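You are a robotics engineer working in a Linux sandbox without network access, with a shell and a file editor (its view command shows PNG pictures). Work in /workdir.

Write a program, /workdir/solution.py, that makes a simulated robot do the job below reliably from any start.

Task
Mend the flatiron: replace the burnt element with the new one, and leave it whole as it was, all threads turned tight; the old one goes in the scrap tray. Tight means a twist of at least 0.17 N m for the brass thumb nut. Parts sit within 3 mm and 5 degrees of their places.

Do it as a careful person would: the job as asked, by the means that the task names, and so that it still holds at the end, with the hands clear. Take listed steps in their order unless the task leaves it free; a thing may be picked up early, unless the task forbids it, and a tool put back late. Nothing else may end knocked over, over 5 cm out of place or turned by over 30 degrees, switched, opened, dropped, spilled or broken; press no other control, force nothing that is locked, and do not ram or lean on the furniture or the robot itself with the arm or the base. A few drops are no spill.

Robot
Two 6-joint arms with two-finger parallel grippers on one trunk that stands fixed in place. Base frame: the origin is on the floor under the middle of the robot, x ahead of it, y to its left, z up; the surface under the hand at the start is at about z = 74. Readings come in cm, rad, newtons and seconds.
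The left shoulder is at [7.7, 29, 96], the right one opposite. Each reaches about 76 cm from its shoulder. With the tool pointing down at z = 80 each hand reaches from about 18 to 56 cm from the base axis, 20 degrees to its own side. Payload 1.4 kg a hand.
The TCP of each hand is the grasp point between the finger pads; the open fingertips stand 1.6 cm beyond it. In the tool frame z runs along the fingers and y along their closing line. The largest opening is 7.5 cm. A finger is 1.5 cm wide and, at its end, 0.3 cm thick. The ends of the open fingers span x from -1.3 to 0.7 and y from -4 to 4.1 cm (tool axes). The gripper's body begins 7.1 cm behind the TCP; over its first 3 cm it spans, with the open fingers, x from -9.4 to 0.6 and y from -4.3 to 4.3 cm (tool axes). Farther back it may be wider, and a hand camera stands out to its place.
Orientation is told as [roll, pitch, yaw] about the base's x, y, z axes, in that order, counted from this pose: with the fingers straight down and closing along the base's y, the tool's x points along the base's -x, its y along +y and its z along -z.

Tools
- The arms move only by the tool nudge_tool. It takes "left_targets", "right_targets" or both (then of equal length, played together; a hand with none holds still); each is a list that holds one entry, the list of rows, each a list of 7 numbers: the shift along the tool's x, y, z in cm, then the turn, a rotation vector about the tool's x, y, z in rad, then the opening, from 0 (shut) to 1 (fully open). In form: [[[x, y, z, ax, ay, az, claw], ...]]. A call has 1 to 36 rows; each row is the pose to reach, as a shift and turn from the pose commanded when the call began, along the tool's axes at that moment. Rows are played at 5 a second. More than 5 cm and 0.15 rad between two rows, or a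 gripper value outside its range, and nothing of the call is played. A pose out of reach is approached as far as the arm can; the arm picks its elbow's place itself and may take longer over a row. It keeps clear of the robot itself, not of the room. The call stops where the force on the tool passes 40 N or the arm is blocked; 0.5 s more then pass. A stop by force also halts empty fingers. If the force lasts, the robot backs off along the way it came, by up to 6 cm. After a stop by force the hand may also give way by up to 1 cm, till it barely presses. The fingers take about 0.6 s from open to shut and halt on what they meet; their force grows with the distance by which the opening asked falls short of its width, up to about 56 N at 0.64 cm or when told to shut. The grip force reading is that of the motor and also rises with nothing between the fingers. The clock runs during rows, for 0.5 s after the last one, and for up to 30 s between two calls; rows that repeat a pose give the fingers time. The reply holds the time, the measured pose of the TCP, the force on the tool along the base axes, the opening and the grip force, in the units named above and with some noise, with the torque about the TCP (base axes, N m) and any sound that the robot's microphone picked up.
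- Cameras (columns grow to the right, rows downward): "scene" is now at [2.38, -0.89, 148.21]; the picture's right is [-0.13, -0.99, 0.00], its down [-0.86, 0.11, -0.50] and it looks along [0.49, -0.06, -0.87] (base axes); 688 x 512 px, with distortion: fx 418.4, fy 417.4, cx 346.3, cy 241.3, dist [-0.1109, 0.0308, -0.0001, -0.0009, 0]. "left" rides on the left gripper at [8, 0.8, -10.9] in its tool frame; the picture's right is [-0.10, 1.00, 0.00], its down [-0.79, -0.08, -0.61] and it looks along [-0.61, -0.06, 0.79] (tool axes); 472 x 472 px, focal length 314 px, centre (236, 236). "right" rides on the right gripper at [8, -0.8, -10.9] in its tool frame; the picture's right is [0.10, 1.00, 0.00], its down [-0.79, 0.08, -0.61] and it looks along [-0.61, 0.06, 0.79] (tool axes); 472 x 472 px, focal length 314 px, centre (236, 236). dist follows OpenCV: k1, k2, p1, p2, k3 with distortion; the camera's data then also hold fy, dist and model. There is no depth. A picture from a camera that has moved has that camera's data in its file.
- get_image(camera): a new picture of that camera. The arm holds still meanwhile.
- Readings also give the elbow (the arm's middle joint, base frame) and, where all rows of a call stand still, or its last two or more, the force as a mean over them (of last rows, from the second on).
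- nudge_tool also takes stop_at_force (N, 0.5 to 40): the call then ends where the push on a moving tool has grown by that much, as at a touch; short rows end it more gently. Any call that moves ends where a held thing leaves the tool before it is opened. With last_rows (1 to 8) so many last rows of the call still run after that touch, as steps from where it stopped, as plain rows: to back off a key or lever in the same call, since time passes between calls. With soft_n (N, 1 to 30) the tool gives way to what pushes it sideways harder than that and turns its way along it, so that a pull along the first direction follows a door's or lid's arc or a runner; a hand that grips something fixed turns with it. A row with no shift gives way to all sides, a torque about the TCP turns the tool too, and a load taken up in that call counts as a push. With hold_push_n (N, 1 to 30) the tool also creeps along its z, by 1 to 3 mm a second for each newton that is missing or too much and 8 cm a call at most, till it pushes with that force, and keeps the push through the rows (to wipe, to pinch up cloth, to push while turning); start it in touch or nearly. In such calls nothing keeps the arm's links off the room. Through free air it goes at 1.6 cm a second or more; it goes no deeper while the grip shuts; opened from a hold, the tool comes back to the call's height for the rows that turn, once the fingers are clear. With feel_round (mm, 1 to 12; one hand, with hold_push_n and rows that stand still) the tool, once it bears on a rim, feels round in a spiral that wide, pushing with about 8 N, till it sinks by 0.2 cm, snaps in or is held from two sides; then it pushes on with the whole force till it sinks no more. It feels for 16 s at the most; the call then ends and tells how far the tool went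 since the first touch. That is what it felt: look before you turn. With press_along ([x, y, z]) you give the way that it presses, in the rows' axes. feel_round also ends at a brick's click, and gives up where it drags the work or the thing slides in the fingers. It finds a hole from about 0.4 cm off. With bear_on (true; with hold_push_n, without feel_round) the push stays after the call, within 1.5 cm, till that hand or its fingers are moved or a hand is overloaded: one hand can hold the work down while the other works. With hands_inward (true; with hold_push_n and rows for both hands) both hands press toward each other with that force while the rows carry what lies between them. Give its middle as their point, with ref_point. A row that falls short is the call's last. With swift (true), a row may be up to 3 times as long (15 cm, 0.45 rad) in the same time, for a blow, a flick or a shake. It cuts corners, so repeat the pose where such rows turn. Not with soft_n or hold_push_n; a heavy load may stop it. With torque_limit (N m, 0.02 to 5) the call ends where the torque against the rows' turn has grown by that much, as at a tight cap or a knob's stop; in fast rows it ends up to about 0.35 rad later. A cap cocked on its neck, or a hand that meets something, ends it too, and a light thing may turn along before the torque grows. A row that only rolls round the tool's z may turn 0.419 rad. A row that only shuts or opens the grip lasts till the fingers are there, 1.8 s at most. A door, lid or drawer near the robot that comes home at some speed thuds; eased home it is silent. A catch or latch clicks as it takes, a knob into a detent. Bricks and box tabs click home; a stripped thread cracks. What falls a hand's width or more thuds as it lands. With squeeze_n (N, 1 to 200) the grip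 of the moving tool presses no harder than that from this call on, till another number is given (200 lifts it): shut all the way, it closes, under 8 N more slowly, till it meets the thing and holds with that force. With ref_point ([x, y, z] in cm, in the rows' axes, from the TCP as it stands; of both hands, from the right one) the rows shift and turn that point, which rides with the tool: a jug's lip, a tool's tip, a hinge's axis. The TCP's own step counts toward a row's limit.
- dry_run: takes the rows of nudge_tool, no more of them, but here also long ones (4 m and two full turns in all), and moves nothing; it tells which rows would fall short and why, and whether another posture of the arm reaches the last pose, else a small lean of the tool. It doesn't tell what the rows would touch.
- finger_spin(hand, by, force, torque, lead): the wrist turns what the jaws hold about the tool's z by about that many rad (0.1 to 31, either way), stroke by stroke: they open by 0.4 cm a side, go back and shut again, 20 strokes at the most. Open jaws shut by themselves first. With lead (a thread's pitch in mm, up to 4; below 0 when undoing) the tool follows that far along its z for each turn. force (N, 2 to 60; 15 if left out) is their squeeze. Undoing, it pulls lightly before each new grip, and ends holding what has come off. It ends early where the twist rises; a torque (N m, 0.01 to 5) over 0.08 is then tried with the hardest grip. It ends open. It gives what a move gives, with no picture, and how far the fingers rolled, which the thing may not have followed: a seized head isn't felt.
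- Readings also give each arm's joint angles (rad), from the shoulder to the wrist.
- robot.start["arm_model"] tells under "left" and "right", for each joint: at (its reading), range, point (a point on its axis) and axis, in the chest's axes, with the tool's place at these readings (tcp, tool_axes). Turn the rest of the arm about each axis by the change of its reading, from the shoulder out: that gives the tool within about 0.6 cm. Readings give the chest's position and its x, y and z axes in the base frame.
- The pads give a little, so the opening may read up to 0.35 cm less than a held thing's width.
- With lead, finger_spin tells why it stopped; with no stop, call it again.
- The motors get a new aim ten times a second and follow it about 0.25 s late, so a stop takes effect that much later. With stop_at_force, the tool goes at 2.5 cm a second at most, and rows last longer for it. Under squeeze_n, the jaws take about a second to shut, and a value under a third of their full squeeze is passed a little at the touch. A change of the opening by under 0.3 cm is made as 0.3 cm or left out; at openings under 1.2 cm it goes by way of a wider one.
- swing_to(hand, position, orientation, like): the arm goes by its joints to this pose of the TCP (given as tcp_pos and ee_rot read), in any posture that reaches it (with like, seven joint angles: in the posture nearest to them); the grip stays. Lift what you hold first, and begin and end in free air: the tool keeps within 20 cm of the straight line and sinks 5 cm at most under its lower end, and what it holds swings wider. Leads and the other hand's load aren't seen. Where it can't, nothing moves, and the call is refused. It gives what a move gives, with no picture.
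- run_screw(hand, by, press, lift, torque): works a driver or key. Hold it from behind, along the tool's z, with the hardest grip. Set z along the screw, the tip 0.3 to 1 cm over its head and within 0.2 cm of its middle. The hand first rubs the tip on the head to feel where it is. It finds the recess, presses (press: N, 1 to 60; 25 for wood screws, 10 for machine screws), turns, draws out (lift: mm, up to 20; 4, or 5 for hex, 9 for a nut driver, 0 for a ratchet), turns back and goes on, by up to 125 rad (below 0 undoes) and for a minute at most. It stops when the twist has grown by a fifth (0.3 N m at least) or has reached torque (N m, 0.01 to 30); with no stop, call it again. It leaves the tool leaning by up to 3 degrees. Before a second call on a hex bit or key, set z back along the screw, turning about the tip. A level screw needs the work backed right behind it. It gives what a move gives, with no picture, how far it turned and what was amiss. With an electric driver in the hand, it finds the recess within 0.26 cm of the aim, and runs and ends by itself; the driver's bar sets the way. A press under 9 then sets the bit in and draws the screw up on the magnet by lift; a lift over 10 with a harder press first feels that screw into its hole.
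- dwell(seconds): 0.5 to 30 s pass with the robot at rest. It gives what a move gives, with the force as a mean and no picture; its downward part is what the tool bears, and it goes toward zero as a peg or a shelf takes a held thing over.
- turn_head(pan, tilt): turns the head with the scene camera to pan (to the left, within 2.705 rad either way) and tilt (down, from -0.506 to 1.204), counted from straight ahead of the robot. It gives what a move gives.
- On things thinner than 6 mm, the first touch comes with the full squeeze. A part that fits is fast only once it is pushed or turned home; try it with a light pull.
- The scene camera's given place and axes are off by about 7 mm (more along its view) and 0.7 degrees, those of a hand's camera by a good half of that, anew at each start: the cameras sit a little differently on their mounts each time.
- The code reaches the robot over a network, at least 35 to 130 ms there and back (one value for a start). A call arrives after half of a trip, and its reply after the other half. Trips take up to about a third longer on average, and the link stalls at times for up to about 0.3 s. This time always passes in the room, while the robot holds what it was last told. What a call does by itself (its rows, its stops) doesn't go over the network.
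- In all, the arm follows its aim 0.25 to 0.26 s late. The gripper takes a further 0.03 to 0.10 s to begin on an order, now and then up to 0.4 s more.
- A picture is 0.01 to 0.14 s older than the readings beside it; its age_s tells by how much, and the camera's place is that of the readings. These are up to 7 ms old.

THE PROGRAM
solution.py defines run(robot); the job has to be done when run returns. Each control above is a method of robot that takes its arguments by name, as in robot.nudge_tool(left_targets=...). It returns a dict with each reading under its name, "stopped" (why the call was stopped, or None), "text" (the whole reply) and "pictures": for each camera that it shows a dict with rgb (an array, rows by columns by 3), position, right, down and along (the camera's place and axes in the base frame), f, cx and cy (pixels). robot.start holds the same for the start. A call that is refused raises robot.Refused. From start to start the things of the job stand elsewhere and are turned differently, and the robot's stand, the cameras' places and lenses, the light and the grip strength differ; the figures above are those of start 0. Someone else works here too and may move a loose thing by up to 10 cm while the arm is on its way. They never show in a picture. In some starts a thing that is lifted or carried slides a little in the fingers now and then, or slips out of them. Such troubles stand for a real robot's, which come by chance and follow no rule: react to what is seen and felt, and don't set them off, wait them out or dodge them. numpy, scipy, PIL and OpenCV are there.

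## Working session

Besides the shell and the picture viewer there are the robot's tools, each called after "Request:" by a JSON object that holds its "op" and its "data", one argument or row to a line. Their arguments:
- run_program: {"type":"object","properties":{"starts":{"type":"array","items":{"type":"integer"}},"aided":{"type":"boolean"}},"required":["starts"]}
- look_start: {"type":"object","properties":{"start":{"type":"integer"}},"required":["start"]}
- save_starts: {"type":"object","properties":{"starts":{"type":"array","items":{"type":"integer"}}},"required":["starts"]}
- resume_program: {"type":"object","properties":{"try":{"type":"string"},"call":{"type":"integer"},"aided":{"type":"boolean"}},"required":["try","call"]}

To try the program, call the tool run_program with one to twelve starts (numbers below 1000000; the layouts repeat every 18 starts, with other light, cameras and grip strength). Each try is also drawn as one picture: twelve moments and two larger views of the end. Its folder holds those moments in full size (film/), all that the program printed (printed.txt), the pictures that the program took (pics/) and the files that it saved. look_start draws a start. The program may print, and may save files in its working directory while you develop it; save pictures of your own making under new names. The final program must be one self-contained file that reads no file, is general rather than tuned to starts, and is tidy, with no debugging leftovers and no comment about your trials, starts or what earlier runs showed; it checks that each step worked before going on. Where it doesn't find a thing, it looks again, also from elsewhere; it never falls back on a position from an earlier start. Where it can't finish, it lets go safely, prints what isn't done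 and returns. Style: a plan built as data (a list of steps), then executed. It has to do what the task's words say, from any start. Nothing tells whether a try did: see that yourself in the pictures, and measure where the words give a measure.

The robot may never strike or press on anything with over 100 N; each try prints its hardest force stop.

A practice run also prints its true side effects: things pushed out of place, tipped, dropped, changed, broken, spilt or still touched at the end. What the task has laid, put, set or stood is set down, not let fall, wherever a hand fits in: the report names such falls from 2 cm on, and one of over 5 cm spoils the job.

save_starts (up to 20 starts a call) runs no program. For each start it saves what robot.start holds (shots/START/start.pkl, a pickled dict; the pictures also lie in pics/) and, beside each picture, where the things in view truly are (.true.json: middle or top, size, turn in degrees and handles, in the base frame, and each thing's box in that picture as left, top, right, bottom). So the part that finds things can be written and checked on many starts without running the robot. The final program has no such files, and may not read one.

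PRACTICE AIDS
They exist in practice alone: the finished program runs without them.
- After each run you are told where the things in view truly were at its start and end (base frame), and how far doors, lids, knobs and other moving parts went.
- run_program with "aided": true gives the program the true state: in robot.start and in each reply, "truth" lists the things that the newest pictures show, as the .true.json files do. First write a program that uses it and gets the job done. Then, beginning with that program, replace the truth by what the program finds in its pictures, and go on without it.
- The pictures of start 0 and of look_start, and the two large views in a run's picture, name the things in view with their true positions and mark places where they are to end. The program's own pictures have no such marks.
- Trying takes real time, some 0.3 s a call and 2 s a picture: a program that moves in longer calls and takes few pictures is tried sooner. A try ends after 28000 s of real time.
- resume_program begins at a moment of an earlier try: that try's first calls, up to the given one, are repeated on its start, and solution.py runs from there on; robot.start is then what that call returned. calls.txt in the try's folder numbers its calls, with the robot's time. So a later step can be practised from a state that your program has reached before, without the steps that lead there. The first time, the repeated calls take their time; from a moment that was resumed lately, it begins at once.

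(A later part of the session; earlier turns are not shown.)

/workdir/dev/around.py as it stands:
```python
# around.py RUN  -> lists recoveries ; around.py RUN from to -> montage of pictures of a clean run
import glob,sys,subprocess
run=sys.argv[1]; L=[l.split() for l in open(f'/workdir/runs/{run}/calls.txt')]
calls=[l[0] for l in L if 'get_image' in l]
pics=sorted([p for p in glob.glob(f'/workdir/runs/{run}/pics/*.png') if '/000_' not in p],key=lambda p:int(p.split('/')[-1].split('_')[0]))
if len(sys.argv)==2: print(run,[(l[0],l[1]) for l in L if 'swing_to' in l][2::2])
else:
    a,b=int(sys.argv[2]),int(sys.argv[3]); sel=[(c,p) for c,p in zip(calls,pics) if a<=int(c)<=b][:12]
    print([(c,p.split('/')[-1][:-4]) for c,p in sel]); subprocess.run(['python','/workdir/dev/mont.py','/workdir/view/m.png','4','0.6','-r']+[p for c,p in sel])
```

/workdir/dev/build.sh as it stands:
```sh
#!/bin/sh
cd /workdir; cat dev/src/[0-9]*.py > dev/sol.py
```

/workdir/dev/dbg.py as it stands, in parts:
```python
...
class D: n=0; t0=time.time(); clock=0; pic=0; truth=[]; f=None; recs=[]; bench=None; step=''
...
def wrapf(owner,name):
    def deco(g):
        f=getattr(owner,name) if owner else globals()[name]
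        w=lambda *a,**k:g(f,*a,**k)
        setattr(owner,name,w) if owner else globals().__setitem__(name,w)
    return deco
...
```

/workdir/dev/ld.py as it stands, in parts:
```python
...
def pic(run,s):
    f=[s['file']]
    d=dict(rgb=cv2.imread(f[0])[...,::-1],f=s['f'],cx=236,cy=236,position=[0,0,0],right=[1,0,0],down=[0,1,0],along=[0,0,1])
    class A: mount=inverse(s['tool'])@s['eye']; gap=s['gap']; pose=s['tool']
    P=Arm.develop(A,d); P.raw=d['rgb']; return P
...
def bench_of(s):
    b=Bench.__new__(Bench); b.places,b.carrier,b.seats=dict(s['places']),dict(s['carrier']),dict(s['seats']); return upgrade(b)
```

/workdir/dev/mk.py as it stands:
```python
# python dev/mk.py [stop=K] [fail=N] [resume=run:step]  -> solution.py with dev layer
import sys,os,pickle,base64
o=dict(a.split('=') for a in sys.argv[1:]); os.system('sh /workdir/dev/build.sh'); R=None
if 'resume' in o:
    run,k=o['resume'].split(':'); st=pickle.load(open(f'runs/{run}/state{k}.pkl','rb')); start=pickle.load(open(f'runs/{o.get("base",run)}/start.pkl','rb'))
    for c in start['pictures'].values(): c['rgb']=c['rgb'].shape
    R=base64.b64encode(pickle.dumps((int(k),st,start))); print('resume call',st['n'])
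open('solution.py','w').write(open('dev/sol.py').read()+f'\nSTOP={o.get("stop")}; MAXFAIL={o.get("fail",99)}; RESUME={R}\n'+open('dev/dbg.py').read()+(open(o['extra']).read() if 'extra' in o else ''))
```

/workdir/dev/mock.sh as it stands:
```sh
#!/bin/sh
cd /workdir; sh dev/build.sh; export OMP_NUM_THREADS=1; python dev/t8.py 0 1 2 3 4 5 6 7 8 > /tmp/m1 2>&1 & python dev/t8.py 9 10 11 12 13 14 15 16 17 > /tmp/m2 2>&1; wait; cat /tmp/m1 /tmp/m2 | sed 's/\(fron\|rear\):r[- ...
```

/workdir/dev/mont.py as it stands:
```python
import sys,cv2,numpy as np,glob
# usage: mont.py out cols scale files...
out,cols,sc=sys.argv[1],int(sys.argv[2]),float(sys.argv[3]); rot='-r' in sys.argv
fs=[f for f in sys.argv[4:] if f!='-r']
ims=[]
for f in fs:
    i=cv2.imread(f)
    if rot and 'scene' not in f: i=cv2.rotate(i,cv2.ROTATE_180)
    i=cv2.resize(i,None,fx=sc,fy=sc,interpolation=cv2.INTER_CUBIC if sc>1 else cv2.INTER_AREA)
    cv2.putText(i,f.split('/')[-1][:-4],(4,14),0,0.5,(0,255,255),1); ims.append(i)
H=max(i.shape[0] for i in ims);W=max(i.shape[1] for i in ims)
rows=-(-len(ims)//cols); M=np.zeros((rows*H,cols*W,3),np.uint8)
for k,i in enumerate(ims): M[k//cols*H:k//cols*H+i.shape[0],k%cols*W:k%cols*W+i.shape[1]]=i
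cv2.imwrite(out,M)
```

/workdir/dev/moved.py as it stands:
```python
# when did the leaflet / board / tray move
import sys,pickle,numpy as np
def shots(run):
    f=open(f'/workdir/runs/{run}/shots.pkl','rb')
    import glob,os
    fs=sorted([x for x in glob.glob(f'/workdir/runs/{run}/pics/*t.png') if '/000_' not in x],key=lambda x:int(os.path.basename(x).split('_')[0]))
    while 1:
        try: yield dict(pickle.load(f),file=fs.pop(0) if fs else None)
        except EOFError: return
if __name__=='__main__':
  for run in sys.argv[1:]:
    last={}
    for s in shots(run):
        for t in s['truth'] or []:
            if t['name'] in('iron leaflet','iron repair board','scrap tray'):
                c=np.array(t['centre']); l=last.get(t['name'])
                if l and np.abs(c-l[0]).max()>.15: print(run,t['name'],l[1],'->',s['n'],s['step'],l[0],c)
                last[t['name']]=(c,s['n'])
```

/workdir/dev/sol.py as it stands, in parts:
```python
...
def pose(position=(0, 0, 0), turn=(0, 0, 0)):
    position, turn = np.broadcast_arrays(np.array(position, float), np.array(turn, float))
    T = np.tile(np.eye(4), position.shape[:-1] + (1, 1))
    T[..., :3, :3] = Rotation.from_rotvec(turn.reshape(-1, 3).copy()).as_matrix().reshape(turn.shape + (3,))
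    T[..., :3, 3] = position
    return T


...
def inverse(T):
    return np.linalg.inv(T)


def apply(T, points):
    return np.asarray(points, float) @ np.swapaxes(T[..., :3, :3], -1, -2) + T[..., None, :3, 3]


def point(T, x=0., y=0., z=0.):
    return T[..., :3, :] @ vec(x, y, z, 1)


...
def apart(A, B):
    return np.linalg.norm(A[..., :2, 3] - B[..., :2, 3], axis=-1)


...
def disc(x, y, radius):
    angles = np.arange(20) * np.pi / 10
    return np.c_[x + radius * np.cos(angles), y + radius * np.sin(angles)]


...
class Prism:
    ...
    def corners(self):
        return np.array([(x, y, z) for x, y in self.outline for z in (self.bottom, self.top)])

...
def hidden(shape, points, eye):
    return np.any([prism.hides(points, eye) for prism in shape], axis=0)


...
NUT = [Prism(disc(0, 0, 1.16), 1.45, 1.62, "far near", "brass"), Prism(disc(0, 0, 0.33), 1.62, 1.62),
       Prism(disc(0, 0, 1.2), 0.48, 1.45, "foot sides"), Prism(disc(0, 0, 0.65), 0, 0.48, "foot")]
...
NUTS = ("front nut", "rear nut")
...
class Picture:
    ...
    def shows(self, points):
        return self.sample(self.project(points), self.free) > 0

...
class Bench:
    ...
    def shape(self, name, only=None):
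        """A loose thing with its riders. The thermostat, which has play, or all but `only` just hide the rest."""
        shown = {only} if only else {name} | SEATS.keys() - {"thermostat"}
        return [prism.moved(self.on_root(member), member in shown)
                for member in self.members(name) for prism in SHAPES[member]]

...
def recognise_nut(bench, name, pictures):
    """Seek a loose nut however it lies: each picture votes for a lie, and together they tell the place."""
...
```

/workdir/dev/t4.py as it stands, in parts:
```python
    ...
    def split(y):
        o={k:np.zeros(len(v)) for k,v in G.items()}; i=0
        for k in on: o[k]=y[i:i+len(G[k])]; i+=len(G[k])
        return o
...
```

```bash
cd /workdir/dev; cat > t47.py <<'EOF'
# two nuts in view: guess half way between them; does recognise_nut pick the right one when the other is blanked?
import os; os.environ['OMP_NUM_THREADS']='1'
from ld import *
for run in '023_start93 023_start95 025_start110 025_start113 026_start126 026_start130'.split():
    S=[s for s in shots(run) if s['file'] and all(n in s['places'] for n in NUTS) and not s['held']]
    b0=S[0]; A,B=(b0['places'][n] for n in NUTS)
    S=[s for s in S if all(apart(s['places'][n],b0['places'][n])<.5 for n in NUTS)]
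    ring=np.vstack([apply(T,np.c_[disc(0,0,1.5),np.ones(20)]) for T in (A,B)])
    S=sorted([s for s in S if pic(run,s).shows(ring).all() and not hidden(bench_of(s).shape('soleplate'),apply(inverse(s['places']['soleplate']),ring),point(inverse(s['places']['soleplate'])@s['eye'])).any()],key=lambda s:np.linalg.norm(point(s['eye'])-point(A)))[:3]
    if not S: continue
    out=[]
    for name,own,other in (('front nut',A,B),('rear nut',B,A)):
        for blank in (0,1):
            b=bench_of(b0); Ps=[pic(run,s) for s in S]; b.places[name]=pose(point(other-own)*.48)@own
            if blank:
                for P in Ps: P.blank(apply(other,np.vstack([p.corners() for p in NUT])))
            ok=recognise_nut(b,name,Ps); out.append((blank,bool(ok),float(apart(b.places[name],own).round(1))))
    print(run,len(S),[int(np.linalg.norm(point(s['eye'])-point(A))) for s in S],out,flush=True)
EOF
time timeout 500 python t47.py
```

```text
023_start93 3 [19, 37, 42] [(0, False, 3.6), (1, True, 0.1), (0, False, 3.6), (1, True, 0.1)]
023_start95 3 [27, 27, 27] [(0, False, 3.6), (1, True, 0.2), (0, False, 3.6), (1, True, 0.2)]
025_start110 3 [19, 30, 30] [(0, False, 4.5), (1, True, 0.1), (0, True, 0.1), (1, True, 0.1)]
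025_start113 3 [32, 36, 36] [(0, False, 4.3), (1, True, 0.1), (0, True, 0.4), (1, True, 0.4)]
026_start130 3 [22, 32, 32] [(0, False, 3.9), (1, True, 0.4), (0, False, 3.9), (1, True, 0.1)]
real	0m28.746s
user	0m26.075s
sys	0m0.101s
```

```bash
cd /workdir/dev; while pgrep -f t46.py >/dev/null; do sleep 5; done; python - <<'EOF'
import re,numpy as np
np.set_printoptions(precision=1,suppress=True,linewidth=200)
R=[]
for l in open('/tmp/t46.out'):
    if 'old' not in l: print('!!',l.strip()); continue
    m=[list(map(int,x)) for x in re.findall(r'(\d+)/(\d+)/(\d+)',l)]; e=[np.array(x.split(),float) for x in re.findall(r'\[([^\]]*)\]',l)[-2:]]
    R.append((np.array(m),e))
    if np.abs(e[0][[0,2]]).max()>1.1 or any(a-b<12 for a,b,_ in m[1:]) or min(m[4][0],m[4][2])<50: print(l.strip())
M=np.array([r[0] for r in R]); print(len(R),'min merit',M[:,:,0].min(0),'min share',M[:,:,2].min(0),'min margin',(M[:,:,0]-M[:,:,1]).min(0))
E=np.array([r[1] for r in R]); print(np.percentile(np.abs(E),[50,90,100],axis=0))
EOF
```

```text
139 bo 74/56/79 so 74/0/90 tr 93/0/98 ne 85/53/97 bo 51/51/72 [-0.2  0.   0.2] old [-0.2  0.   0.1] 14s
133 bo 61/50/52 so 76/62/88[-0.  2.] tr 92/0/95 ne 76/42/93 bo 61/50/52 [-0.1 -0.4 -0.2] old [-0.1 -0.4 -0.2] 15s
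122 bo 56/47/63 so 68/0/89 tr 92/0/97 ne 84/46/98 bo 69/60/76 [-0.2 -0.3  0.1] old [-0.4 -0.3  0.1] 13s
118 bo 71/66/71 so 78/60/84 tr 96/0/99 ne 78/47/94 bo 62/55/62 [-0.5 -1.  -0.8] old [-0.5 -1.2 -1. ] 13s
109 bo 63/51/61 so 59/0/69 tr 96/0/99 ne 79/0/95 bo 58/47/62 [-0.3 -1.   1.1] old [0.1 0.3 0.7] 14s
114 bo 60/48/52 so 71/0/86 tr 93/0/94 ne 79/46/93 bo 61/58/52 [-0.2 -0.4 -0.2] old [-0.2 -0.4 -0.2] 15s
97 bo 72/60/75 so 76/61/86[-0.  2.] tr 90/0/93 ne 79/40/96 bo 71/60/75 [-0.1 -0.3  0.2] old [-0.1 -0.3  0.2] 15s
88 bo 63/52/68 so 62/46/76[-1.  2.] tr 93/0/95 ne 77/0/95 bo 64/44/70 [-0.2  0.9  1.2] old [-0.2  0.9  1.2] 14s
69 bo 70/55/78 so 74/60/85[0. 2.] tr 93/0/95 ne 80/45/97 bo 70/53/78 [-1.5  0.5  1. ] old [-1.5  0.5  1. ] 14s
56 bo 67/61/60 so 75/0/85 tr 91/0/95 ne 81/0/98 bo 66/53/61 [ 1.5 -2.6 -0.8] old [-0.2 -3.6 -0.6] 14s
52 bo 67/53/71 so 79/0/95 tr 96/0/99 ne 83/43/98 bo 66/55/70 [-0.2  0.4  0.6] old [-0.2  0.4  0.6] 16s
8 bo 67/54/68 so 77/0/86 tr 96/0/99 ne 77/47/94 bo 64/53/68 [-0.6  0.3  0.4] old [-0.8  0.2  0.4] 14s
2 bo 67/60/60 so 75/0/84 tr 93/0/98 ne 78/45/94 bo 66/56/61 [-0.  -2.7 -0.8] old [-0.1 -3.4 -0.4] 15s
6 bo 57/55/49 so 66/0/79 tr 89/0/91 ne 75/45/94 bo 56/44/49 [-0.5 -2.6 -0.4] old [-0.5 -2.6 -0.4] 11s
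33 bo 63/43/56 so 77/0/91 tr 94/0/97 ne 75/44/95 bo 62/51/57 [ 0.2 -0.3 -0.5] old [ 0.2 -0.3 -0.5] 9s
21 bo 70/54/63 so 68/0/86 tr 93/0/96 ne 78/42/93 bo 67/58/63 [-0.1 -0.4 -0.4] old [-0.1 -0.4 -0.4] 9s
106 min merit [53 59 86 71 51] min share [49 66 87 86 49] min margin [ 0 14 86 18  0]
[[[ 0.2  0.4  0.3]
  [ 0.2  0.3  0.2]]

 [[ 0.5  2.6  0.8]
  [ 0.8  2.6  0.9]]

 [[ 1.5  3.   1.2]
  [22.4  3.9  2.1]]]
```

```bash
cd /workdir; cat > dev/x_blind.py <<'EOF'

# practice only: the first two searches for the tray report nothing, to exercise the look-again branch
D.blind=2
@wrapf(None,'recognise')
def _(f,b,name,*a,**k):
    if name=='tray' and D.blind: D.blind-=1; return False
    return f(b,name,*a,**k)
EOF
sh dev/build.sh; python dev/lint.py; python dev/mk.py stop=6 extra=dev/x_blind.py; tail -8 solution.py; cp dev/sol27.py solution_027_clean.py
```

```text
unused local contour eye
unused local hides eye
unused attr left
undefined set() lines 1872
def _(f,*a): log('FEEL'); f(*a); log('FELT')

# practice only: the first two searches for the tray report nothing, to exercise the look-again branch
D.blind=2
@wrapf(None,'recognise')
def _(f,b,name,*a,**k):
    if name=='tray' and D.blind: D.blind-=1; return False
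    return f(b,name,*a,**k)
```

Request:
{"op": "run_program", "data": {
  "starts": [136],
  "aided": true
}}

```text
start 136: the program ran to its end; ended at 205 s after 136 calls; force stops 0; side effects: none; picture: runs/028_start136/film.png
truly, at the start (base frame, cm): soleplate middle [39.9, -13.1, 80.9], turned -82.0 degrees; new element middle [43.5, -48.7, 76.6], turned -90.0 degrees; chrome cover middle [39.9, -13.1, 78.0], turned -82.0 degrees; red heat knob middle [39.8, -12.2, 80.9], turned -82.0 degrees; black iron handle middle [39.7, -12.0, 82.9], turned -82.0 degrees; brass thumb nut middle [39.1, -7.6, 86.3], turned -82.0 degrees; brass thumb nut middle [40.4, -16.9, 86.3], turned -82.0 degrees; scrap top [42.4, 10.6, 75.3], turned -90.0 degrees; iron repair board middle [33.4, -18.4, 74.8], turned -90.0 degrees; scrap tray middle [42.4, 10.6, 76.3], turned -90.0 degrees; iron leaflet middle [59.1, -18.4, 87.3], turned -90.0 degrees
truly, at the end (base frame, cm): soleplate middle [33.0, -23.5, 80.9], turned -66.0 degrees; new element middle [43.5, -48.7, 76.6], turned -90.0 degrees; chrome cover middle [33.0, -23.5, 78.0], turned -66.0 degrees; red heat knob middle [32.6, -22.6, 80.9], turned -66.0 degrees; black iron handle middle [32.6, -22.4, 82.9], turned -66.0 degrees; brass thumb nut middle [30.8, -18.3, 86.3], turned -66.0 degrees; brass thumb nut middle [34.6, -26.9, 86.3], turned -66.0 degrees; scrap top [42.4, 10.6, 75.3], turned -90.0 degrees; iron repair board middle [33.4, -18.4, 74.8], turned -90.0 degrees; iron leaflet middle [59.1, -18.4, 87.3], turned -90.0 degrees; scrap tray middle [42.4, 10.6, 76.3], turned -90.0 degrees
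Couldn't find the things: the tray is not to be seen.
Couldn't find the things: the tray is not to be seen.
dev stop at undo the front nut
```

```bash
cd /workdir; grep -E "SEE" runs/028_start136/log.txt | cut -c1-90; sh dev/mock.sh 2>&1 | cut -c1-40 | paste - - - ; sh dev/build.sh; cp dev/sol.py solution.py; cp -r dev/src dev/src_029; cmp dev/sol.py solution.py && grep -c "dev layer" solution.py
```

```text
   5    6.4 SEE board True [34.87 5.34 74.90 y-89.5 t[ 0. -0.]] d [34.87  5.34 74.9 ][  0.
   5    6.4 SEE soleplate True [39.70 -11.70 74.89 y-81.5 t[0. 0.]] d [ 39.7  -11.7   74.8
  11   18.9 SEE board True [34.79 5.30 74.90 y-89.5 t[-0. -0.]] d [-0.08 -0.04  0.  ][ 0. 
  11   18.9 SEE soleplate True [39.75 -11.74 74.89 y-81.6 t[0. 0.]] d [ 0.05 -0.03  0.  ][
  17   31.6 SEE board True [34.78 5.46 74.90 y-89.6 t[ 0. -0.]] d [-0.01  0.16 -0.  ][ 0. 
  17   31.6 SEE soleplate True [39.44 -11.57 74.89 y-81.5 t[-0.  0.]] d [-0.31  0.17 -0.  
  17   31.6 SEE tray True [39.80 12.16 74.90 y-89.4 t[-0.  0.]] d [39.8  12.16 74.9 ][ -0.
  17   31.6 SEE new element True [43.10 -46.46 75.70 y-90.2 t[ 0. -0.]] d [ 43.1  -46.46  
  17   31.6 SEE board True [33.74 -17.30 74.90 y-89.7 t[0. 0.]] d [ -1.04 -22.76   0.  ][-
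  98  142.7 SEE soleplate True [37.98 -13.22 74.32 y-81.8 t[1.2 0.1]] d [-1.47 -1.66 -0.57
 100  146.5 SEE board True [33.60 3.56 74.90 y-89.9 t[-0. -0.]] d [-0.14 20.87 -0.  ][ 0. 
 100  146.5 SEE soleplate True [38.20 -13.11 74.89 y-81.7 t[-0.  0.]] d [0.22 0.12 0.57][ 
 100  146.5 SEE tray True [38.66 10.53 74.90 y-89.5 t[-0.  0.]] d [-1.15 -1.64  0.  ][-0. 
 100  146.5 SEE new element True [41.97 -48.35 75.70 y-89.7 t[-0. -0.]] d [-1.13 -1.89  0.
 100  146.5 SEE board True [31.77 -19.06 74.90 y-91.4 t[-0. -0.]] d [ -1.83 -22.62   0.  ]
 106  165.9 SEE new element True [41.90 -48.95 75.67 y-89.7 t[-0.6 -0.1]] d [-0.07 -0.61 -
 109  175.7 SEE soleplate True [38.06 -13.29 74.90 y-81.8 t[-0.2  0.1]] d [ 0.08 -0.07 -0.
 130  198.3 SEE soleplate True [31.29 -23.75 74.89 y-66.0 t[-0.1  0.2]] d [-0.11 -0.09 -0.
 136  205.1 SEE soleplate True [31.18 -23.73 74.85 y-65.9 t[-0.1  0.1]] d [-0.11  0.03 -0.
0 889 633 arr 5s 2 2.0 [296, 752, 921, 1	1 929 652 arr 4s 1 2.5 [300, 863, 905, 1	2 916 634 arr 4s 1 2.1 [297, 757, 926, 1
3 936 651 arr 4s 1 2.1 [268, 865, 1051, 	4 910 632 arr 3s 1 2.5 [300, 821, 1046, 	5 940 653 arr 22s 16 1.7 [181, 891, 1090
6 936 652 arr 6s 3 2.1 [300, 922, 971, 1	7 919 649 arr 22s 16 1.6 [153, 907, 1078	8 916 634 arr 11s 7 2.4 [256, 771, 1001,
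9 897 631 arr 5s 2 2.3 [293, 773, 862, 1	10 910 631 arr 5s 2 2.2 [300, 684, 786, 	11 921 652 arr 3s 1 2.5 [300, 766, 823, 
12 896 633 arr 4s 1 2.2 [287, 833, 1047,	13 919 651 arr 4s 1 2.5 [286, 820, 934, 	14 936 656 arr 20s 16 1.4 [158, 564, 772
15 902 633 arr 5s 2 2.1 [286, 839, 1052,	16 907 630 arr 4s 1 2.5 [288, 870, 908, 	17 957 674 arr 21s 16 0.9 [63, 855, 1131
0
```

Request:
{"op": "run_program", "data": {
  "starts": [145,146,147,148,149,150,151,152,153,154]
}}

```text
start 145: the program ran to its end; ended at 1188 s after 940 calls; force stops 0; side effects: none; picture: runs/029_start145/film.png
truly, at the start (base frame, cm): soleplate middle [35.2, -12.1, 80.9], turned -50.0 degrees; new element middle [51.2, -46.2, 76.6], turned -87.0 degrees; chrome cover middle [35.2, -12.1, 78.0], turned -50.0 degrees; red heat knob middle [34.6, -11.4, 80.9], turned -50.0 degrees; black iron handle middle [34.4, -11.2, 82.9], turned -50.0 degrees; brass thumb nut middle [31.5, -7.8, 86.3], turned -50.0 degrees; brass thumb nut middle [37.6, -15.0, 86.3], turned -50.0 degrees; scrap top [46.9, 12.9, 75.3], turned -87.0 degrees; iron repair board middle [39.5, -16.5, 74.8], turned -87.0 degrees; scrap tray middle [46.9, 12.9, 76.3], turned -87.0 degrees; iron leaflet middle [65.2, -15.1, 87.3], turned -87.0 degrees
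truly, at the end (base frame, cm): soleplate middle [34.9, -12.1, 80.9], turned -50.0 degrees; chrome cover middle [35.0, -12.1, 78.0], turned -50.0 degrees; red heat knob middle [34.3, -11.3, 80.9], turned -49.0 degrees; black iron handle middle [34.2, -11.1, 82.9], turned -50.0 degrees; brass thumb nut middle [31.3, -7.8, 86.3], turned -53.0 degrees; brass thumb nut middle [37.3, -15.0, 86.3], turned -24.0 degrees; burnt element middle [47.0, 13.1, 76.2], turned -87.0 degrees; scrap top [47.0, 12.9, 75.3], turned -87.0 degrees; iron repair board middle [39.6, -16.5, 74.8], turned -87.0 degrees; scrap tray middle [47.0, 12.9, 76.3], turned -87.0 degrees
The iron is mended.

start 146: the program ran to its end; ended at 750 s after 553 calls; force stops 0; side effects: none; picture: runs/029_start146/film.png
truly, at the start (base frame, cm): soleplate middle [38.6, -1.7, 80.9], turned -89.0 degrees; new element middle [44.7, -38.4, 76.6], turned -89.0 degrees; chrome cover middle [38.6, -1.7, 78.0], turned -89.0 degrees; red heat knob middle [38.5, -0.8, 80.9], turned -89.0 degrees; black iron handle middle [38.5, -0.5, 82.9], turned -89.0 degrees; brass thumb nut middle [38.5, 3.9, 86.3], turned -89.0 degrees; brass thumb nut middle [38.6, -5.5, 86.3], turned -89.0 degrees; scrap top [42.3, 20.9, 75.3], turned -89.0 degrees; iron repair board middle [34.0, -8.3, 74.8], turned -89.0 degrees; scrap tray middle [42.3, 20.9, 76.3], turned -89.0 degrees; iron leaflet middle [59.7, -7.7, 87.3], turned -89.0 degrees
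truly, at the end (base frame, cm): soleplate middle [27.5, -16.8, 80.9], turned -90.0 degrees; new element middle [44.7, -38.4, 76.6], turned -89.0 degrees; chrome cover middle [27.4, -16.8, 78.0], turned -90.0 degrees; red heat knob middle [27.4, -15.9, 80.9], turned -90.0 degrees; black iron handle middle [27.4, -15.6, 82.9], turned -90.0 degrees; brass thumb nut middle [25.8, -23.8, 79.9], turned -24.0 degrees; brass thumb nut middle [37.1, 4.2, 75.7], turned 59.0 degrees; scrap top [42.3, 20.9, 75.3], turned -89.0 degrees; scrap tray middle [42.3, 20.9, 76.3], turned -89.0 degrees; iron repair board middle [34.0, -8.3, 74.8], turned -89.0 degrees
Couldn't undo the rear nut: the right arm was stopped: stopped in row 15 (right hand): the held thing left the tool; the commanded pose is now the measured one.
Couldn't undo the rear nut: the rear nut is not to be seen.
Couldn't undo the rear nut: the rear nut is not to be seen.
Couldn't undo the rear nut: the rear nut is not to be seen.
Couldn't undo the rear nut: the rear nut is not to be seen.
Couldn't undo the rear nut: the rear nut is not to be seen.
Couldn't undo the rear nut: the rear nut is not to be seen.
Couldn't undo the rear nut: the rear nut is not to be seen.
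Not done: undo the rear nut; take off the handle; take off the knob; take off the cover; take off the plate; take off the burnt element; put on the new element; free the plate; put on the plate; put on the thermostat; put on the cover; put on the knob; put on the handle; tighten the front nut; tighten the rear nut; scrap the burnt element; put the iron back; inspect the iron; draw the hands back.

start 147: the program ran to its end; ended at 1110 s after 883 calls; force stops 0; side effects: none; picture: runs/029_start147/film.png
truly, at the start (base frame, cm): soleplate middle [41.1, -1.8, 80.9], turned -86.0 degrees; new element middle [55.8, -37.3, 76.6], turned -87.0 degrees; chrome cover middle [41.1, -1.8, 78.0], turned -86.0 degrees; red heat knob middle [41.0, -0.9, 80.9], turned -86.0 degrees; black iron handle middle [41.0, -0.6, 82.9], turned -86.0 degrees; brass thumb nut middle [40.7, 3.8, 86.3], turned -86.0 degrees; brass thumb nut middle [41.3, -5.6, 86.3], turned -86.0 degrees; scrap top [51.9, 21.9, 75.3], turned -87.0 degrees; iron repair board middle [44.3, -7.5, 74.8], turned -87.0 degrees; scrap tray middle [51.9, 21.9, 76.3], turned -87.0 degrees; iron leaflet middle [70.0, -6.3, 87.3], turned -87.0 degrees
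truly, at the end (base frame, cm): soleplate middle [40.8, -1.5, 80.9], turned -86.0 degrees; chrome cover middle [40.8, -1.6, 78.0], turned -86.0 degrees; red heat knob middle [40.8, -0.6, 80.9], turned -87.0 degrees; black iron handle middle [40.7, -0.4, 82.9], turned -86.0 degrees; brass thumb nut middle [40.4, 4.1, 86.3], turned -72.0 degrees; brass thumb nut middle [41.1, -5.3, 86.3], turned -59.0 degrees; burnt element middle [52.0, 22.3, 76.2], turned -87.0 degrees; scrap top [51.9, 21.9, 75.3], turned -87.0 degrees; scrap tray middle [51.9, 21.9, 76.3], turned -87.0 degrees
The iron is mended.

start 148: the program ran to its end; ended at 1152 s after 900 calls; force stops 0; side effects: none; picture: runs/029_start148/film.png
truly, at the start (base frame, cm): soleplate middle [43.9, -1.7, 80.9], turned -73.0 degrees; new element middle [49.1, -36.6, 76.6], turned -88.0 degrees; chrome cover middle [43.9, -1.7, 78.0], turned -73.0 degrees; red heat knob middle [43.6, -0.8, 80.9], turned -73.0 degrees; black iron handle middle [43.5, -0.6, 82.9], turned -73.0 degrees; brass thumb nut middle [42.2, 3.7, 86.3], turned -73.0 degrees; brass thumb nut middle [45.0, -5.3, 86.3], turned -73.0 degrees; scrap top [45.8, 22.6, 75.3], turned -88.0 degrees; iron repair board middle [37.9, -6.7, 74.8], turned -88.0 degrees; scrap tray middle [45.8, 22.6, 76.3], turned -88.0 degrees; iron leaflet middle [63.6, -5.7, 87.3], turned -88.0 degrees
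truly, at the end (base frame, cm): soleplate middle [43.9, -1.7, 80.9], turned -72.0 degrees; chrome cover middle [43.9, -1.8, 78.0], turned -72.0 degrees; red heat knob middle [43.5, -0.9, 80.9], turned -72.0 degrees; black iron handle middle [43.5, -0.6, 82.9], turned -72.0 degrees; brass thumb nut middle [42.2, 3.6, 86.3], turned -91.0 degrees; brass thumb nut middle [45.0, -5.3, 86.3], turned -75.0 degrees; burnt element middle [45.9, 22.5, 76.2], turned -88.0 degrees; scrap top [45.8, 22.6, 75.3], turned -88.0 degrees; scrap tray middle [45.8, 22.6, 76.3], turned -88.0 degrees; iron repair board middle [37.9, -6.7, 74.8], turned -88.0 degrees
The iron is mended.

start 149: the program ran to its end; ended at 1246 s after 984 calls; force stops 0; side effects: none; picture: runs/029_start149/film.png
truly, at the start (base frame, cm): soleplate middle [42.3, -11.0, 80.9], turned -93.0 degrees; new element middle [57.0, -47.4, 76.6], turned -93.0 degrees; chrome cover middle [42.3, -11.0, 78.0], turned -93.0 degrees; red heat knob middle [42.4, -10.1, 80.9], turned -93.0 degrees; black iron handle middle [42.4, -9.8, 82.9], turned -93.0 degrees; brass thumb nut middle [42.6, -5.4, 86.3], turned -93.0 degrees; brass thumb nut middle [42.1, -14.8, 86.3], turned -93.0 degrees; scrap top [59.0, 11.9, 75.3], turned -93.0 degrees; iron repair board middle [48.5, -16.7, 74.8], turned -93.0 degrees; scrap tray middle [59.0, 11.9, 76.3], turned -93.0 degrees
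truly, at the end (base frame, cm): soleplate middle [41.9, -10.7, 80.9], turned -93.0 degrees; chrome cover middle [42.0, -10.8, 78.0], turned -93.0 degrees; red heat knob middle [42.0, -9.8, 80.9], turned -93.0 degrees; black iron handle middle [41.9, -9.5, 82.9], turned -93.0 degrees; brass thumb nut middle [42.2, -5.1, 86.3], turned -100.0 degrees; brass thumb nut middle [41.7, -14.5, 86.3], turned -75.0 degrees; burnt element middle [59.5, 11.7, 76.2], turned -93.0 degrees; scrap top [59.0, 11.9, 75.3], turned -93.0 degrees; iron repair board middle [48.5, -16.7, 74.8], turned -93.0 degrees
The iron is mended.

start 150: the program ran to its end; ended at 1227 s after 947 calls; force stops 0; side effects: none; picture: runs/029_start150/film.png
truly, at the start (base frame, cm): soleplate middle [42.1, -13.1, 80.9], turned -45.0 degrees; new element middle [54.9, -47.5, 76.6], turned -88.0 degrees; chrome cover middle [42.1, -13.1, 78.0], turned -45.0 degrees; red heat knob middle [41.5, -12.4, 80.9], turned -45.0 degrees; black iron handle middle [41.3, -12.2, 82.9], turned -45.0 degrees; brass thumb nut middle [38.1, -9.1, 86.3], turned -45.0 degrees; brass thumb nut middle [44.8, -15.7, 86.3], turned -45.0 degrees; scrap top [51.6, 11.7, 75.3], turned -88.0 degrees; iron repair board middle [43.7, -17.6, 74.8], turned -88.0 degrees; scrap tray middle [51.6, 11.7, 76.3], turned -88.0 degrees; iron leaflet middle [69.4, -16.6, 87.3], turned -88.0 degrees
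truly, at the end (base frame, cm): soleplate middle [42.0, -13.1, 80.9], turned -45.0 degrees; chrome cover middle [41.9, -13.1, 78.0], turned -45.0 degrees; red heat knob middle [41.4, -12.3, 80.9], turned -45.0 degrees; black iron handle middle [41.2, -12.2, 82.9], turned -45.0 degrees; brass thumb nut middle [38.0, -9.1, 86.3], turned -51.0 degrees; brass thumb nut middle [44.7, -15.7, 86.3], turned -37.0 degrees; burnt element middle [51.9, 11.5, 76.2], turned -88.0 degrees; scrap top [51.6, 11.7, 75.3], turned -88.0 degrees; iron repair board middle [43.7, -17.6, 74.8], turned -88.0 degrees
Couldn't put on the knob: the iron isn't where it was.
The iron is mended.

start 151: the program ran to its end; ended at 990 s after 780 calls; force stops 0; side effects: none; picture: runs/029_start151/film.png
truly, at the start (base frame, cm): soleplate middle [49.0, -13.1, 80.9], turned -85.0 degrees; new element middle [58.3, -47.9, 76.6], turned -90.0 degrees; chrome cover middle [49.0, -13.1, 78.0], turned -85.0 degrees; red heat knob middle [49.0, -12.1, 80.9], turned -85.0 degrees; black iron handle middle [48.9, -11.9, 82.9], turned -85.0 degrees; brass thumb nut middle [48.5, -7.5, 86.3], turned -85.0 degrees; brass thumb nut middle [49.4, -16.8, 86.3], turned -85.0 degrees; scrap top [57.2, 11.4, 75.3], turned -90.0 degrees; iron repair board middle [48.3, -17.6, 74.8], turned -90.0 degrees; scrap tray middle [57.2, 11.4, 76.3], turned -90.0 degrees
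truly, at the end (base frame, cm): soleplate middle [36.2, -25.9, 80.9], turned -116.0 degrees; new element middle [36.2, -25.9, 76.6], turned -116.0 degrees; pressure plate middle [35.7, -26.8, 76.8], turned -116.0 degrees; thermostat middle [54.8, -15.5, 76.0], turned -2.0 degrees; chrome cover middle [50.7, -28.9, 77.2], turned -143.0 degrees; red heat knob middle [34.6, 7.2, 75.5], turned 169.0 degrees; black iron handle middle [40.4, -1.6, 77.5], turned -161.0 degrees; brass thumb nut middle [37.4, -42.6, 75.7], turned -27.0 degrees; brass thumb nut middle [45.1, -39.8, 75.7], turned -140.0 degrees; burnt element middle [49.5, -9.4, 75.8], turned -176.0 degrees; scrap top [57.2, 11.4, 75.3], turned -90.0 degrees; iron repair board middle [48.2, -17.6, 74.8], turned -90.0 degrees
Couldn't measure the things: the new element is not to be seen.
Couldn't put on the plate: the right arm was stopped: stopped in row 8 (right hand): the held thing left the tool; the commanded pose is now the measured one.
Couldn't put on the plate: the right hand doesn't get to its place.
Couldn't put on the plate: the right hand doesn't get to its place.
Couldn't put on the plate: the thermostat doesn't sit right.
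Couldn't put on the thermostat: the right hand doesn't get to its place.
Couldn't put on the thermostat: the right hand doesn't get to its place.
Couldn't put on the thermostat: the right hand doesn't get to its place.
Couldn't put on the thermostat: the right hand doesn't get to its place.
Couldn't put on the thermostat: the right hand doesn't get to its place.
Couldn't put on the thermostat: the right hand doesn't get to its place.
Couldn't put on the thermostat: the right hand doesn't get to its place.
Couldn't put on the thermostat: the right hand doesn't get to its place.
Not done: put on the thermostat; put on the cover; put on the knob; put on the handle; tighten the front nut; tighten the rear nut; scrap the burnt element; put the iron back; inspect the iron; draw the hands back.

start 152: the program ran to its end; ended at 1435 s after 1088 calls; force stops 0; side effects: none; picture: runs/029_start152/film.png
truly, at the start (base frame, cm): soleplate middle [45.9, 2.5, 80.9], turned -98.0 degrees; new element middle [47.0, -32.7, 76.6], turned -94.0 degrees; chrome cover middle [45.9, 2.5, 78.0], turned -98.0 degrees; red heat knob middle [46.1, 3.4, 80.9], turned -98.0 degrees; black iron handle middle [46.1, 3.6, 82.9], turned -98.0 degrees; brass thumb nut middle [46.7, 8.0, 86.3], turned -98.0 degrees; brass thumb nut middle [45.4, -1.3, 86.3], turned -98.0 degrees; scrap top [50.6, 26.5, 75.3], turned -94.0 degrees; iron repair board middle [39.3, -1.7, 74.8], turned -94.0 degrees; scrap tray middle [50.6, 26.5, 76.3], turned -94.0 degrees; iron leaflet middle [65.0, -3.7, 87.3], turned -94.0 degrees
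truly, at the end (base frame, cm): soleplate middle [46.0, 3.0, 80.9], turned -99.0 degrees; chrome cover middle [46.0, 3.0, 78.0], turned -99.0 degrees; red heat knob middle [46.2, 3.9, 80.9], turned -99.0 degrees; black iron handle middle [46.1, 4.1, 82.9], turned -99.0 degrees; brass thumb nut middle [46.9, 8.5, 86.3], turned -48.0 degrees; brass thumb nut middle [45.4, -0.8, 86.3], turned -27.0 degrees; burnt element middle [50.7, 26.5, 76.2], turned 86.0 degrees; scrap top [50.6, 26.5, 75.3], turned -94.0 degrees; scrap tray middle [50.6, 26.5, 76.3], turned -94.0 degrees
Couldn't take off the plate: the right arm was stopped: stopped in row 3 (right hand): the held thing left the tool; the commanded pose is now the measured one.
Couldn't put on the plate: the right arm was stopped: stopped in row 4 (right hand): the held thing left the tool; the commanded pose is now the measured one.
Couldn't put the iron back: the left hand is held up.
Couldn't put the iron back: the left hand is held up.
Couldn't put the iron back: the left hand is held up.
Couldn't put the iron back: the left hand is held up.
Couldn't put the iron back: the left hand is held up.
Couldn't put the iron back: the left hand is held up.
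The iron is mended.

start 153: the program ran to its end; ended at 1200 s after 968 calls; force stops 0; side effects: none; picture: runs/029_start153/film.png
truly, at the start (base frame, cm): soleplate middle [40.5, -9.9, 80.9], turned -89.0 degrees; new element middle [46.7, -46.4, 76.6], turned -87.0 degrees; chrome cover middle [40.5, -9.9, 78.0], turned -89.0 degrees; red heat knob middle [40.5, -9.0, 80.9], turned -89.0 degrees; black iron handle middle [40.5, -8.7, 82.9], turned -89.0 degrees; brass thumb nut middle [40.4, -4.3, 86.3], turned -89.0 degrees; brass thumb nut middle [40.5, -13.7, 86.3], turned -89.0 degrees; scrap top [42.8, 12.7, 75.3], turned -87.0 degrees; iron repair board middle [35.2, -16.7, 74.8], turned -87.0 degrees; scrap tray middle [42.8, 12.7, 76.3], turned -87.0 degrees; iron leaflet middle [60.8, -15.4, 87.3], turned -87.0 degrees
truly, at the end (base frame, cm): soleplate middle [40.2, -9.7, 80.9], turned -89.0 degrees; chrome cover middle [40.2, -9.8, 78.0], turned -89.0 degrees; red heat knob middle [40.1, -8.7, 80.9], turned -89.0 degrees; black iron handle middle [40.2, -8.6, 82.9], turned -89.0 degrees; brass thumb nut middle [40.1, -4.1, 86.3], turned -77.0 degrees; brass thumb nut middle [40.2, -13.5, 86.3], turned -62.0 degrees; burnt element middle [42.8, 12.6, 76.2], turned -88.0 degrees; scrap top [42.8, 12.7, 75.3], turned -87.0 degrees; iron repair board middle [35.2, -16.7, 74.8], turned -87.0 degrees; scrap tray middle [42.8, 12.7, 76.3], turned -87.0 degrees
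Couldn't put on the knob: the iron isn't where it was.
The iron is mended.

start 154: the program ran to its end; ended at 1177 s after 881 calls; force stops 0; side effects: none; picture: runs/029_start154/film.png
truly, at the start (base frame, cm): soleplate middle [39.9, -13.1, 80.9], turned -82.0 degrees; new element middle [43.5, -48.7, 76.6], turned -90.0 degrees; chrome cover middle [39.9, -13.1, 78.0], turned -82.0 degrees; red heat knob middle [39.8, -12.2, 80.9], turned -82.0 degrees; black iron handle middle [39.7, -12.0, 82.9], turned -82.0 degrees; brass thumb nut middle [39.1, -7.6, 86.3], turned -82.0 degrees; brass thumb nut middle [40.4, -16.9, 86.3], turned -82.0 degrees; scrap top [42.4, 10.6, 75.3], turned -90.0 degrees; iron repair board middle [33.4, -18.4, 74.8], turned -90.0 degrees; scrap tray middle [42.4, 10.6, 76.3], turned -90.0 degrees; iron leaflet middle [59.1, -18.4, 87.3], turned -90.0 degrees
truly, at the end (base frame, cm): soleplate middle [39.9, -12.8, 80.9], turned -82.0 degrees; chrome cover middle [40.0, -12.9, 78.0], turned -82.0 degrees; red heat knob middle [39.7, -11.9, 80.9], turned -83.0 degrees; black iron handle middle [39.8, -11.6, 82.9], turned -82.0 degrees; brass thumb nut middle [39.1, -7.2, 86.3], turned -28.0 degrees; brass thumb nut middle [40.4, -16.5, 86.3], turned 9.0 degrees; burnt element middle [42.4, 10.4, 76.2], turned 92.0 degrees; scrap top [42.4, 10.6, 75.3], turned -90.0 degrees; iron repair board middle [33.4, -18.4, 74.8], turned -90.0 degrees; iron leaflet middle [59.1, -18.4, 87.3], turned -90.0 degrees; scrap tray middle [42.4, 10.6, 76.3], turned -90.0 degrees
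The iron is mended.
```

```bash
cd /workdir; for s in 146 150 151 152 153; do python dev/around.py 029_start$s; done; python dev/around.py 029_start146 250 320
```

```text
029_start146 [('276', '414.0'), ('317', '462.8'), ('358', '510.5'), ('399', '561.6'), ('431', '599.4'), ('472', '646.4'), ('513', '698.0')]
029_start150 [('562', '733.3')]
029_start151 [('100', '150.7'), ('506', '696.5'), ('530', '726.9'), ('547', '750.2'), ('625', '840.0'), ('655', '867.4'), ('673', '885.0'), ('691', '902.8'), ('709', '920.4'), ('727', '938.2'), ('745', '955.8'), ('763', '973.5')]
029_start152 [('378', '544.1'), ('491', '668.4'), ('920', '1189.1'), ('943', '1222.9'), ('975', '1270.2'), ('998', '1303.2'), ('1020', '1335.1'), ('1053', '1381.0')]
029_start153 [('569', '721.4')]
[('254', '289_right'), ('259', '294_right'), ('264', '299_right'), ('280', '316_right'), ('283', '320_right'), ('286', '323_right'), ('288', '325_scene'), ('291', '328_right'), ('294', '331_right'), ('297', '334_right'), ('300', '337_right'), ('303', '340_right')]
```

View /workdir/view/m.png

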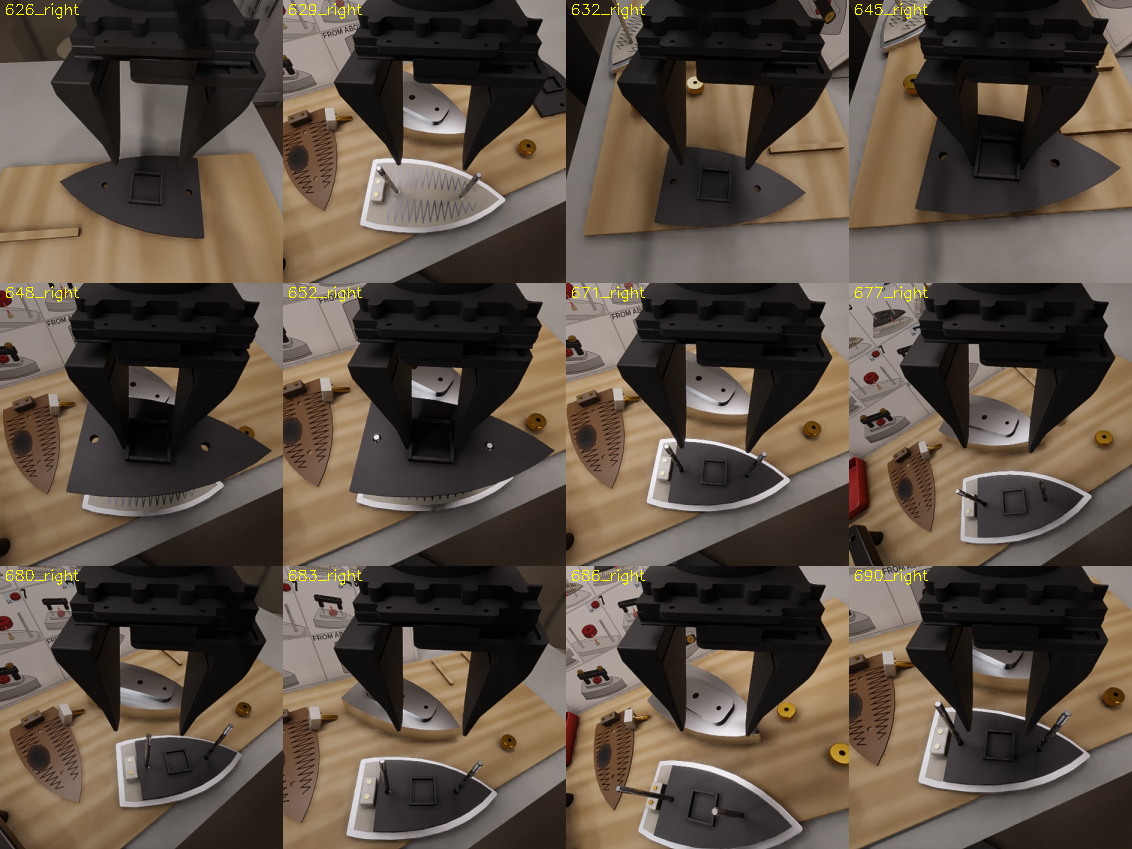

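```bash
cd /workdir; python dev/around.py 029_start151 485 570; cp view/m.png /tmp/b.png; python dev/around.py 029_start151 571 660
```

```text
[('486', '530_right'), ('489', '533_right'), ('500', '544_right'), ('510', '554_right'), ('513', '557_right'), ('516', '561_right'), ('534', '579_right'), ('551', '597_right'), ('566', '612_right'), ('569', '615_right')]
[('579', '626_right'), ('582', '629_right'), ('585', '632_right'), ('598', '645_right'), ('601', '648_right'), ('605', '652_right'), ('623', '671_right'), ('629', '677_right'), ('632', '680_right'), ('635', '683_right'), ('638', '686_right'), ('642', '690_right')]
```

View /tmp/b.png

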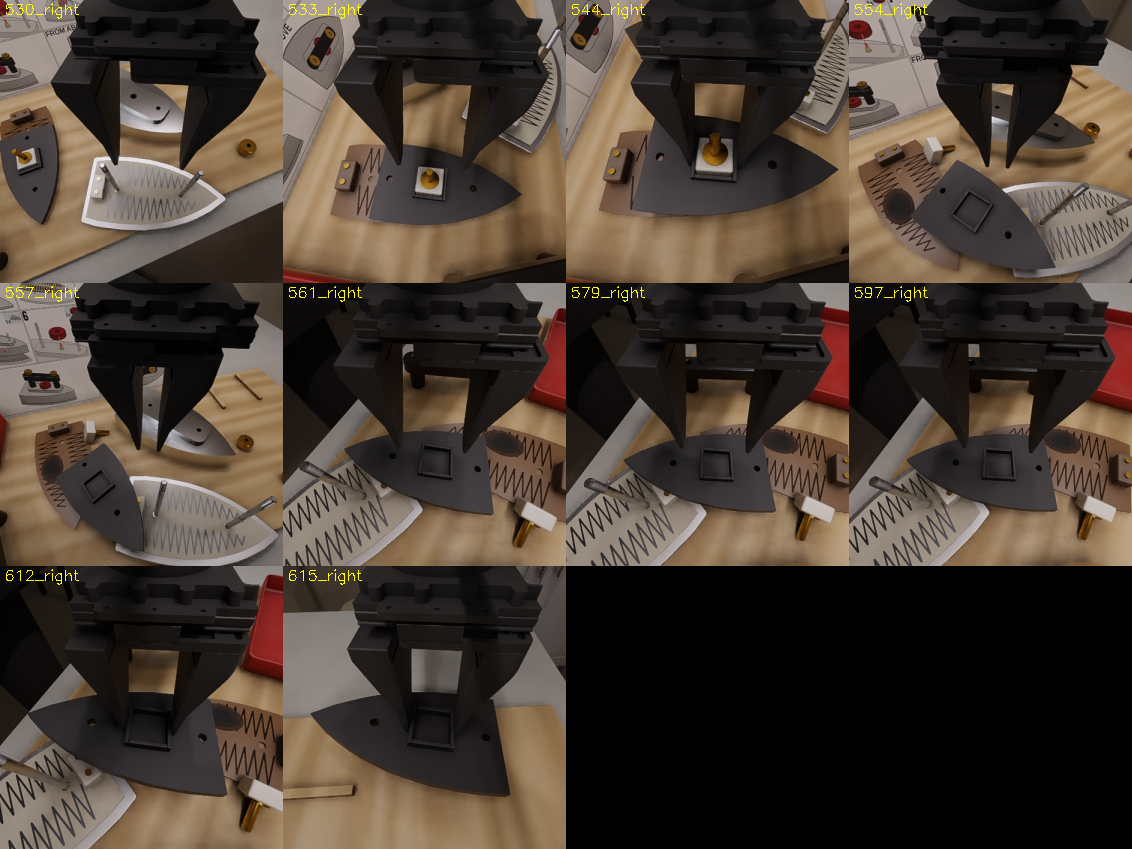

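View /workdir/view/m.png

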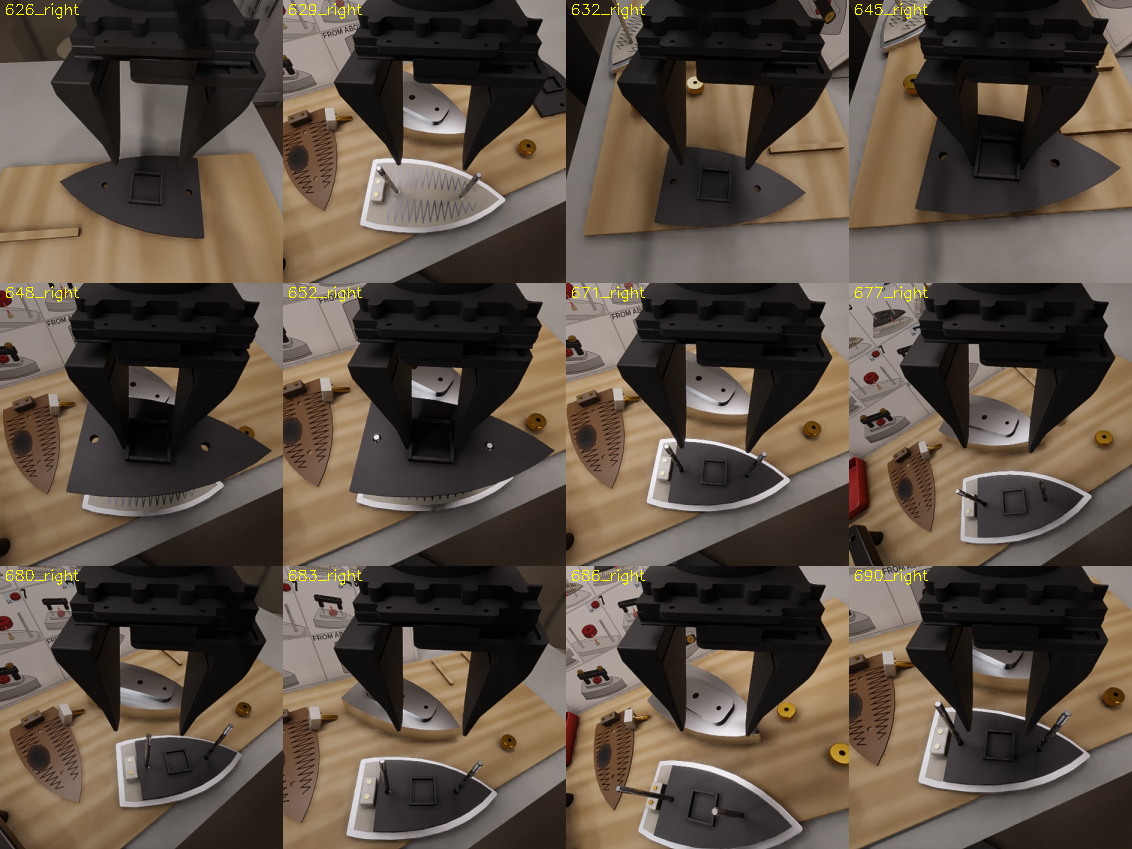

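```bash
cd /workdir; python dev/around.py 029_start152 895 1090; cp view/m.png /tmp/b.png; sed -n 896,925p runs/029_start152/calls.txt | awk '{printf "%s %s %s; ",$1,$2,substr($4,1,5)}'; python dev/around.py 029_start150 545 562;  python dev/around.py 029_start153 550 569; ls runs/029_start152/film
```

```text
[('896', '951_left'), ('899', '954_left'), ('911', '967_left'), ('924', '980_left'), ('934', '990_left'), ('947', '1004_left'), ('950', '1007_left'), ('953', '1010_left'), ('965', '1022_left'), ('979', '1036_left'), ('989', '1047_left'), ('1002', '1060_left')]
896 1154.4 get_i; 897 1158.8 nudge; 898 1159.6 nudge; 899 1159.6 get_i; 900 1161.3 nudge; 901 1162.5 nudge; 902 1163.7 nudge; 903 1164.9 nudge; 904 1165.6 nudge; 905 1166.4 nudge; 906 1167.4 nudge; 907 1169.5 nudge; 908 1170.7 nudge; 909 1171.7 nudge; 910 1172.7 nudge; 911 1172.8 get_i; 912 1176.2 nudge; 913 1177.2 nudge; 914 1179.3 nudge; 915 1180.3 nudge; 916 1181.3 nudge; 917 1182.5 nudge; 918 1183.7 nudge; 919 1188.3 nudge; 920 1189.1 swing; 921 1189.9 swing; 922 1194.7 nudge; 923 1195.5 nudge; 924 1195.6 get_i; 925 1197.1 nudge; [('547', '595_right'), ('552', '600_right')]
[('552', '597_right'), ('555', '600_right'), ('560', '606_right')]
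00_0s.png
01_51s.png
02_88s.png
03_154s.png
04_246s.png
05_344s.png
06_529s.png
07_686s.png
08_847s.png
09_1048s.png
10_1223s.png
11_1435s.png
```

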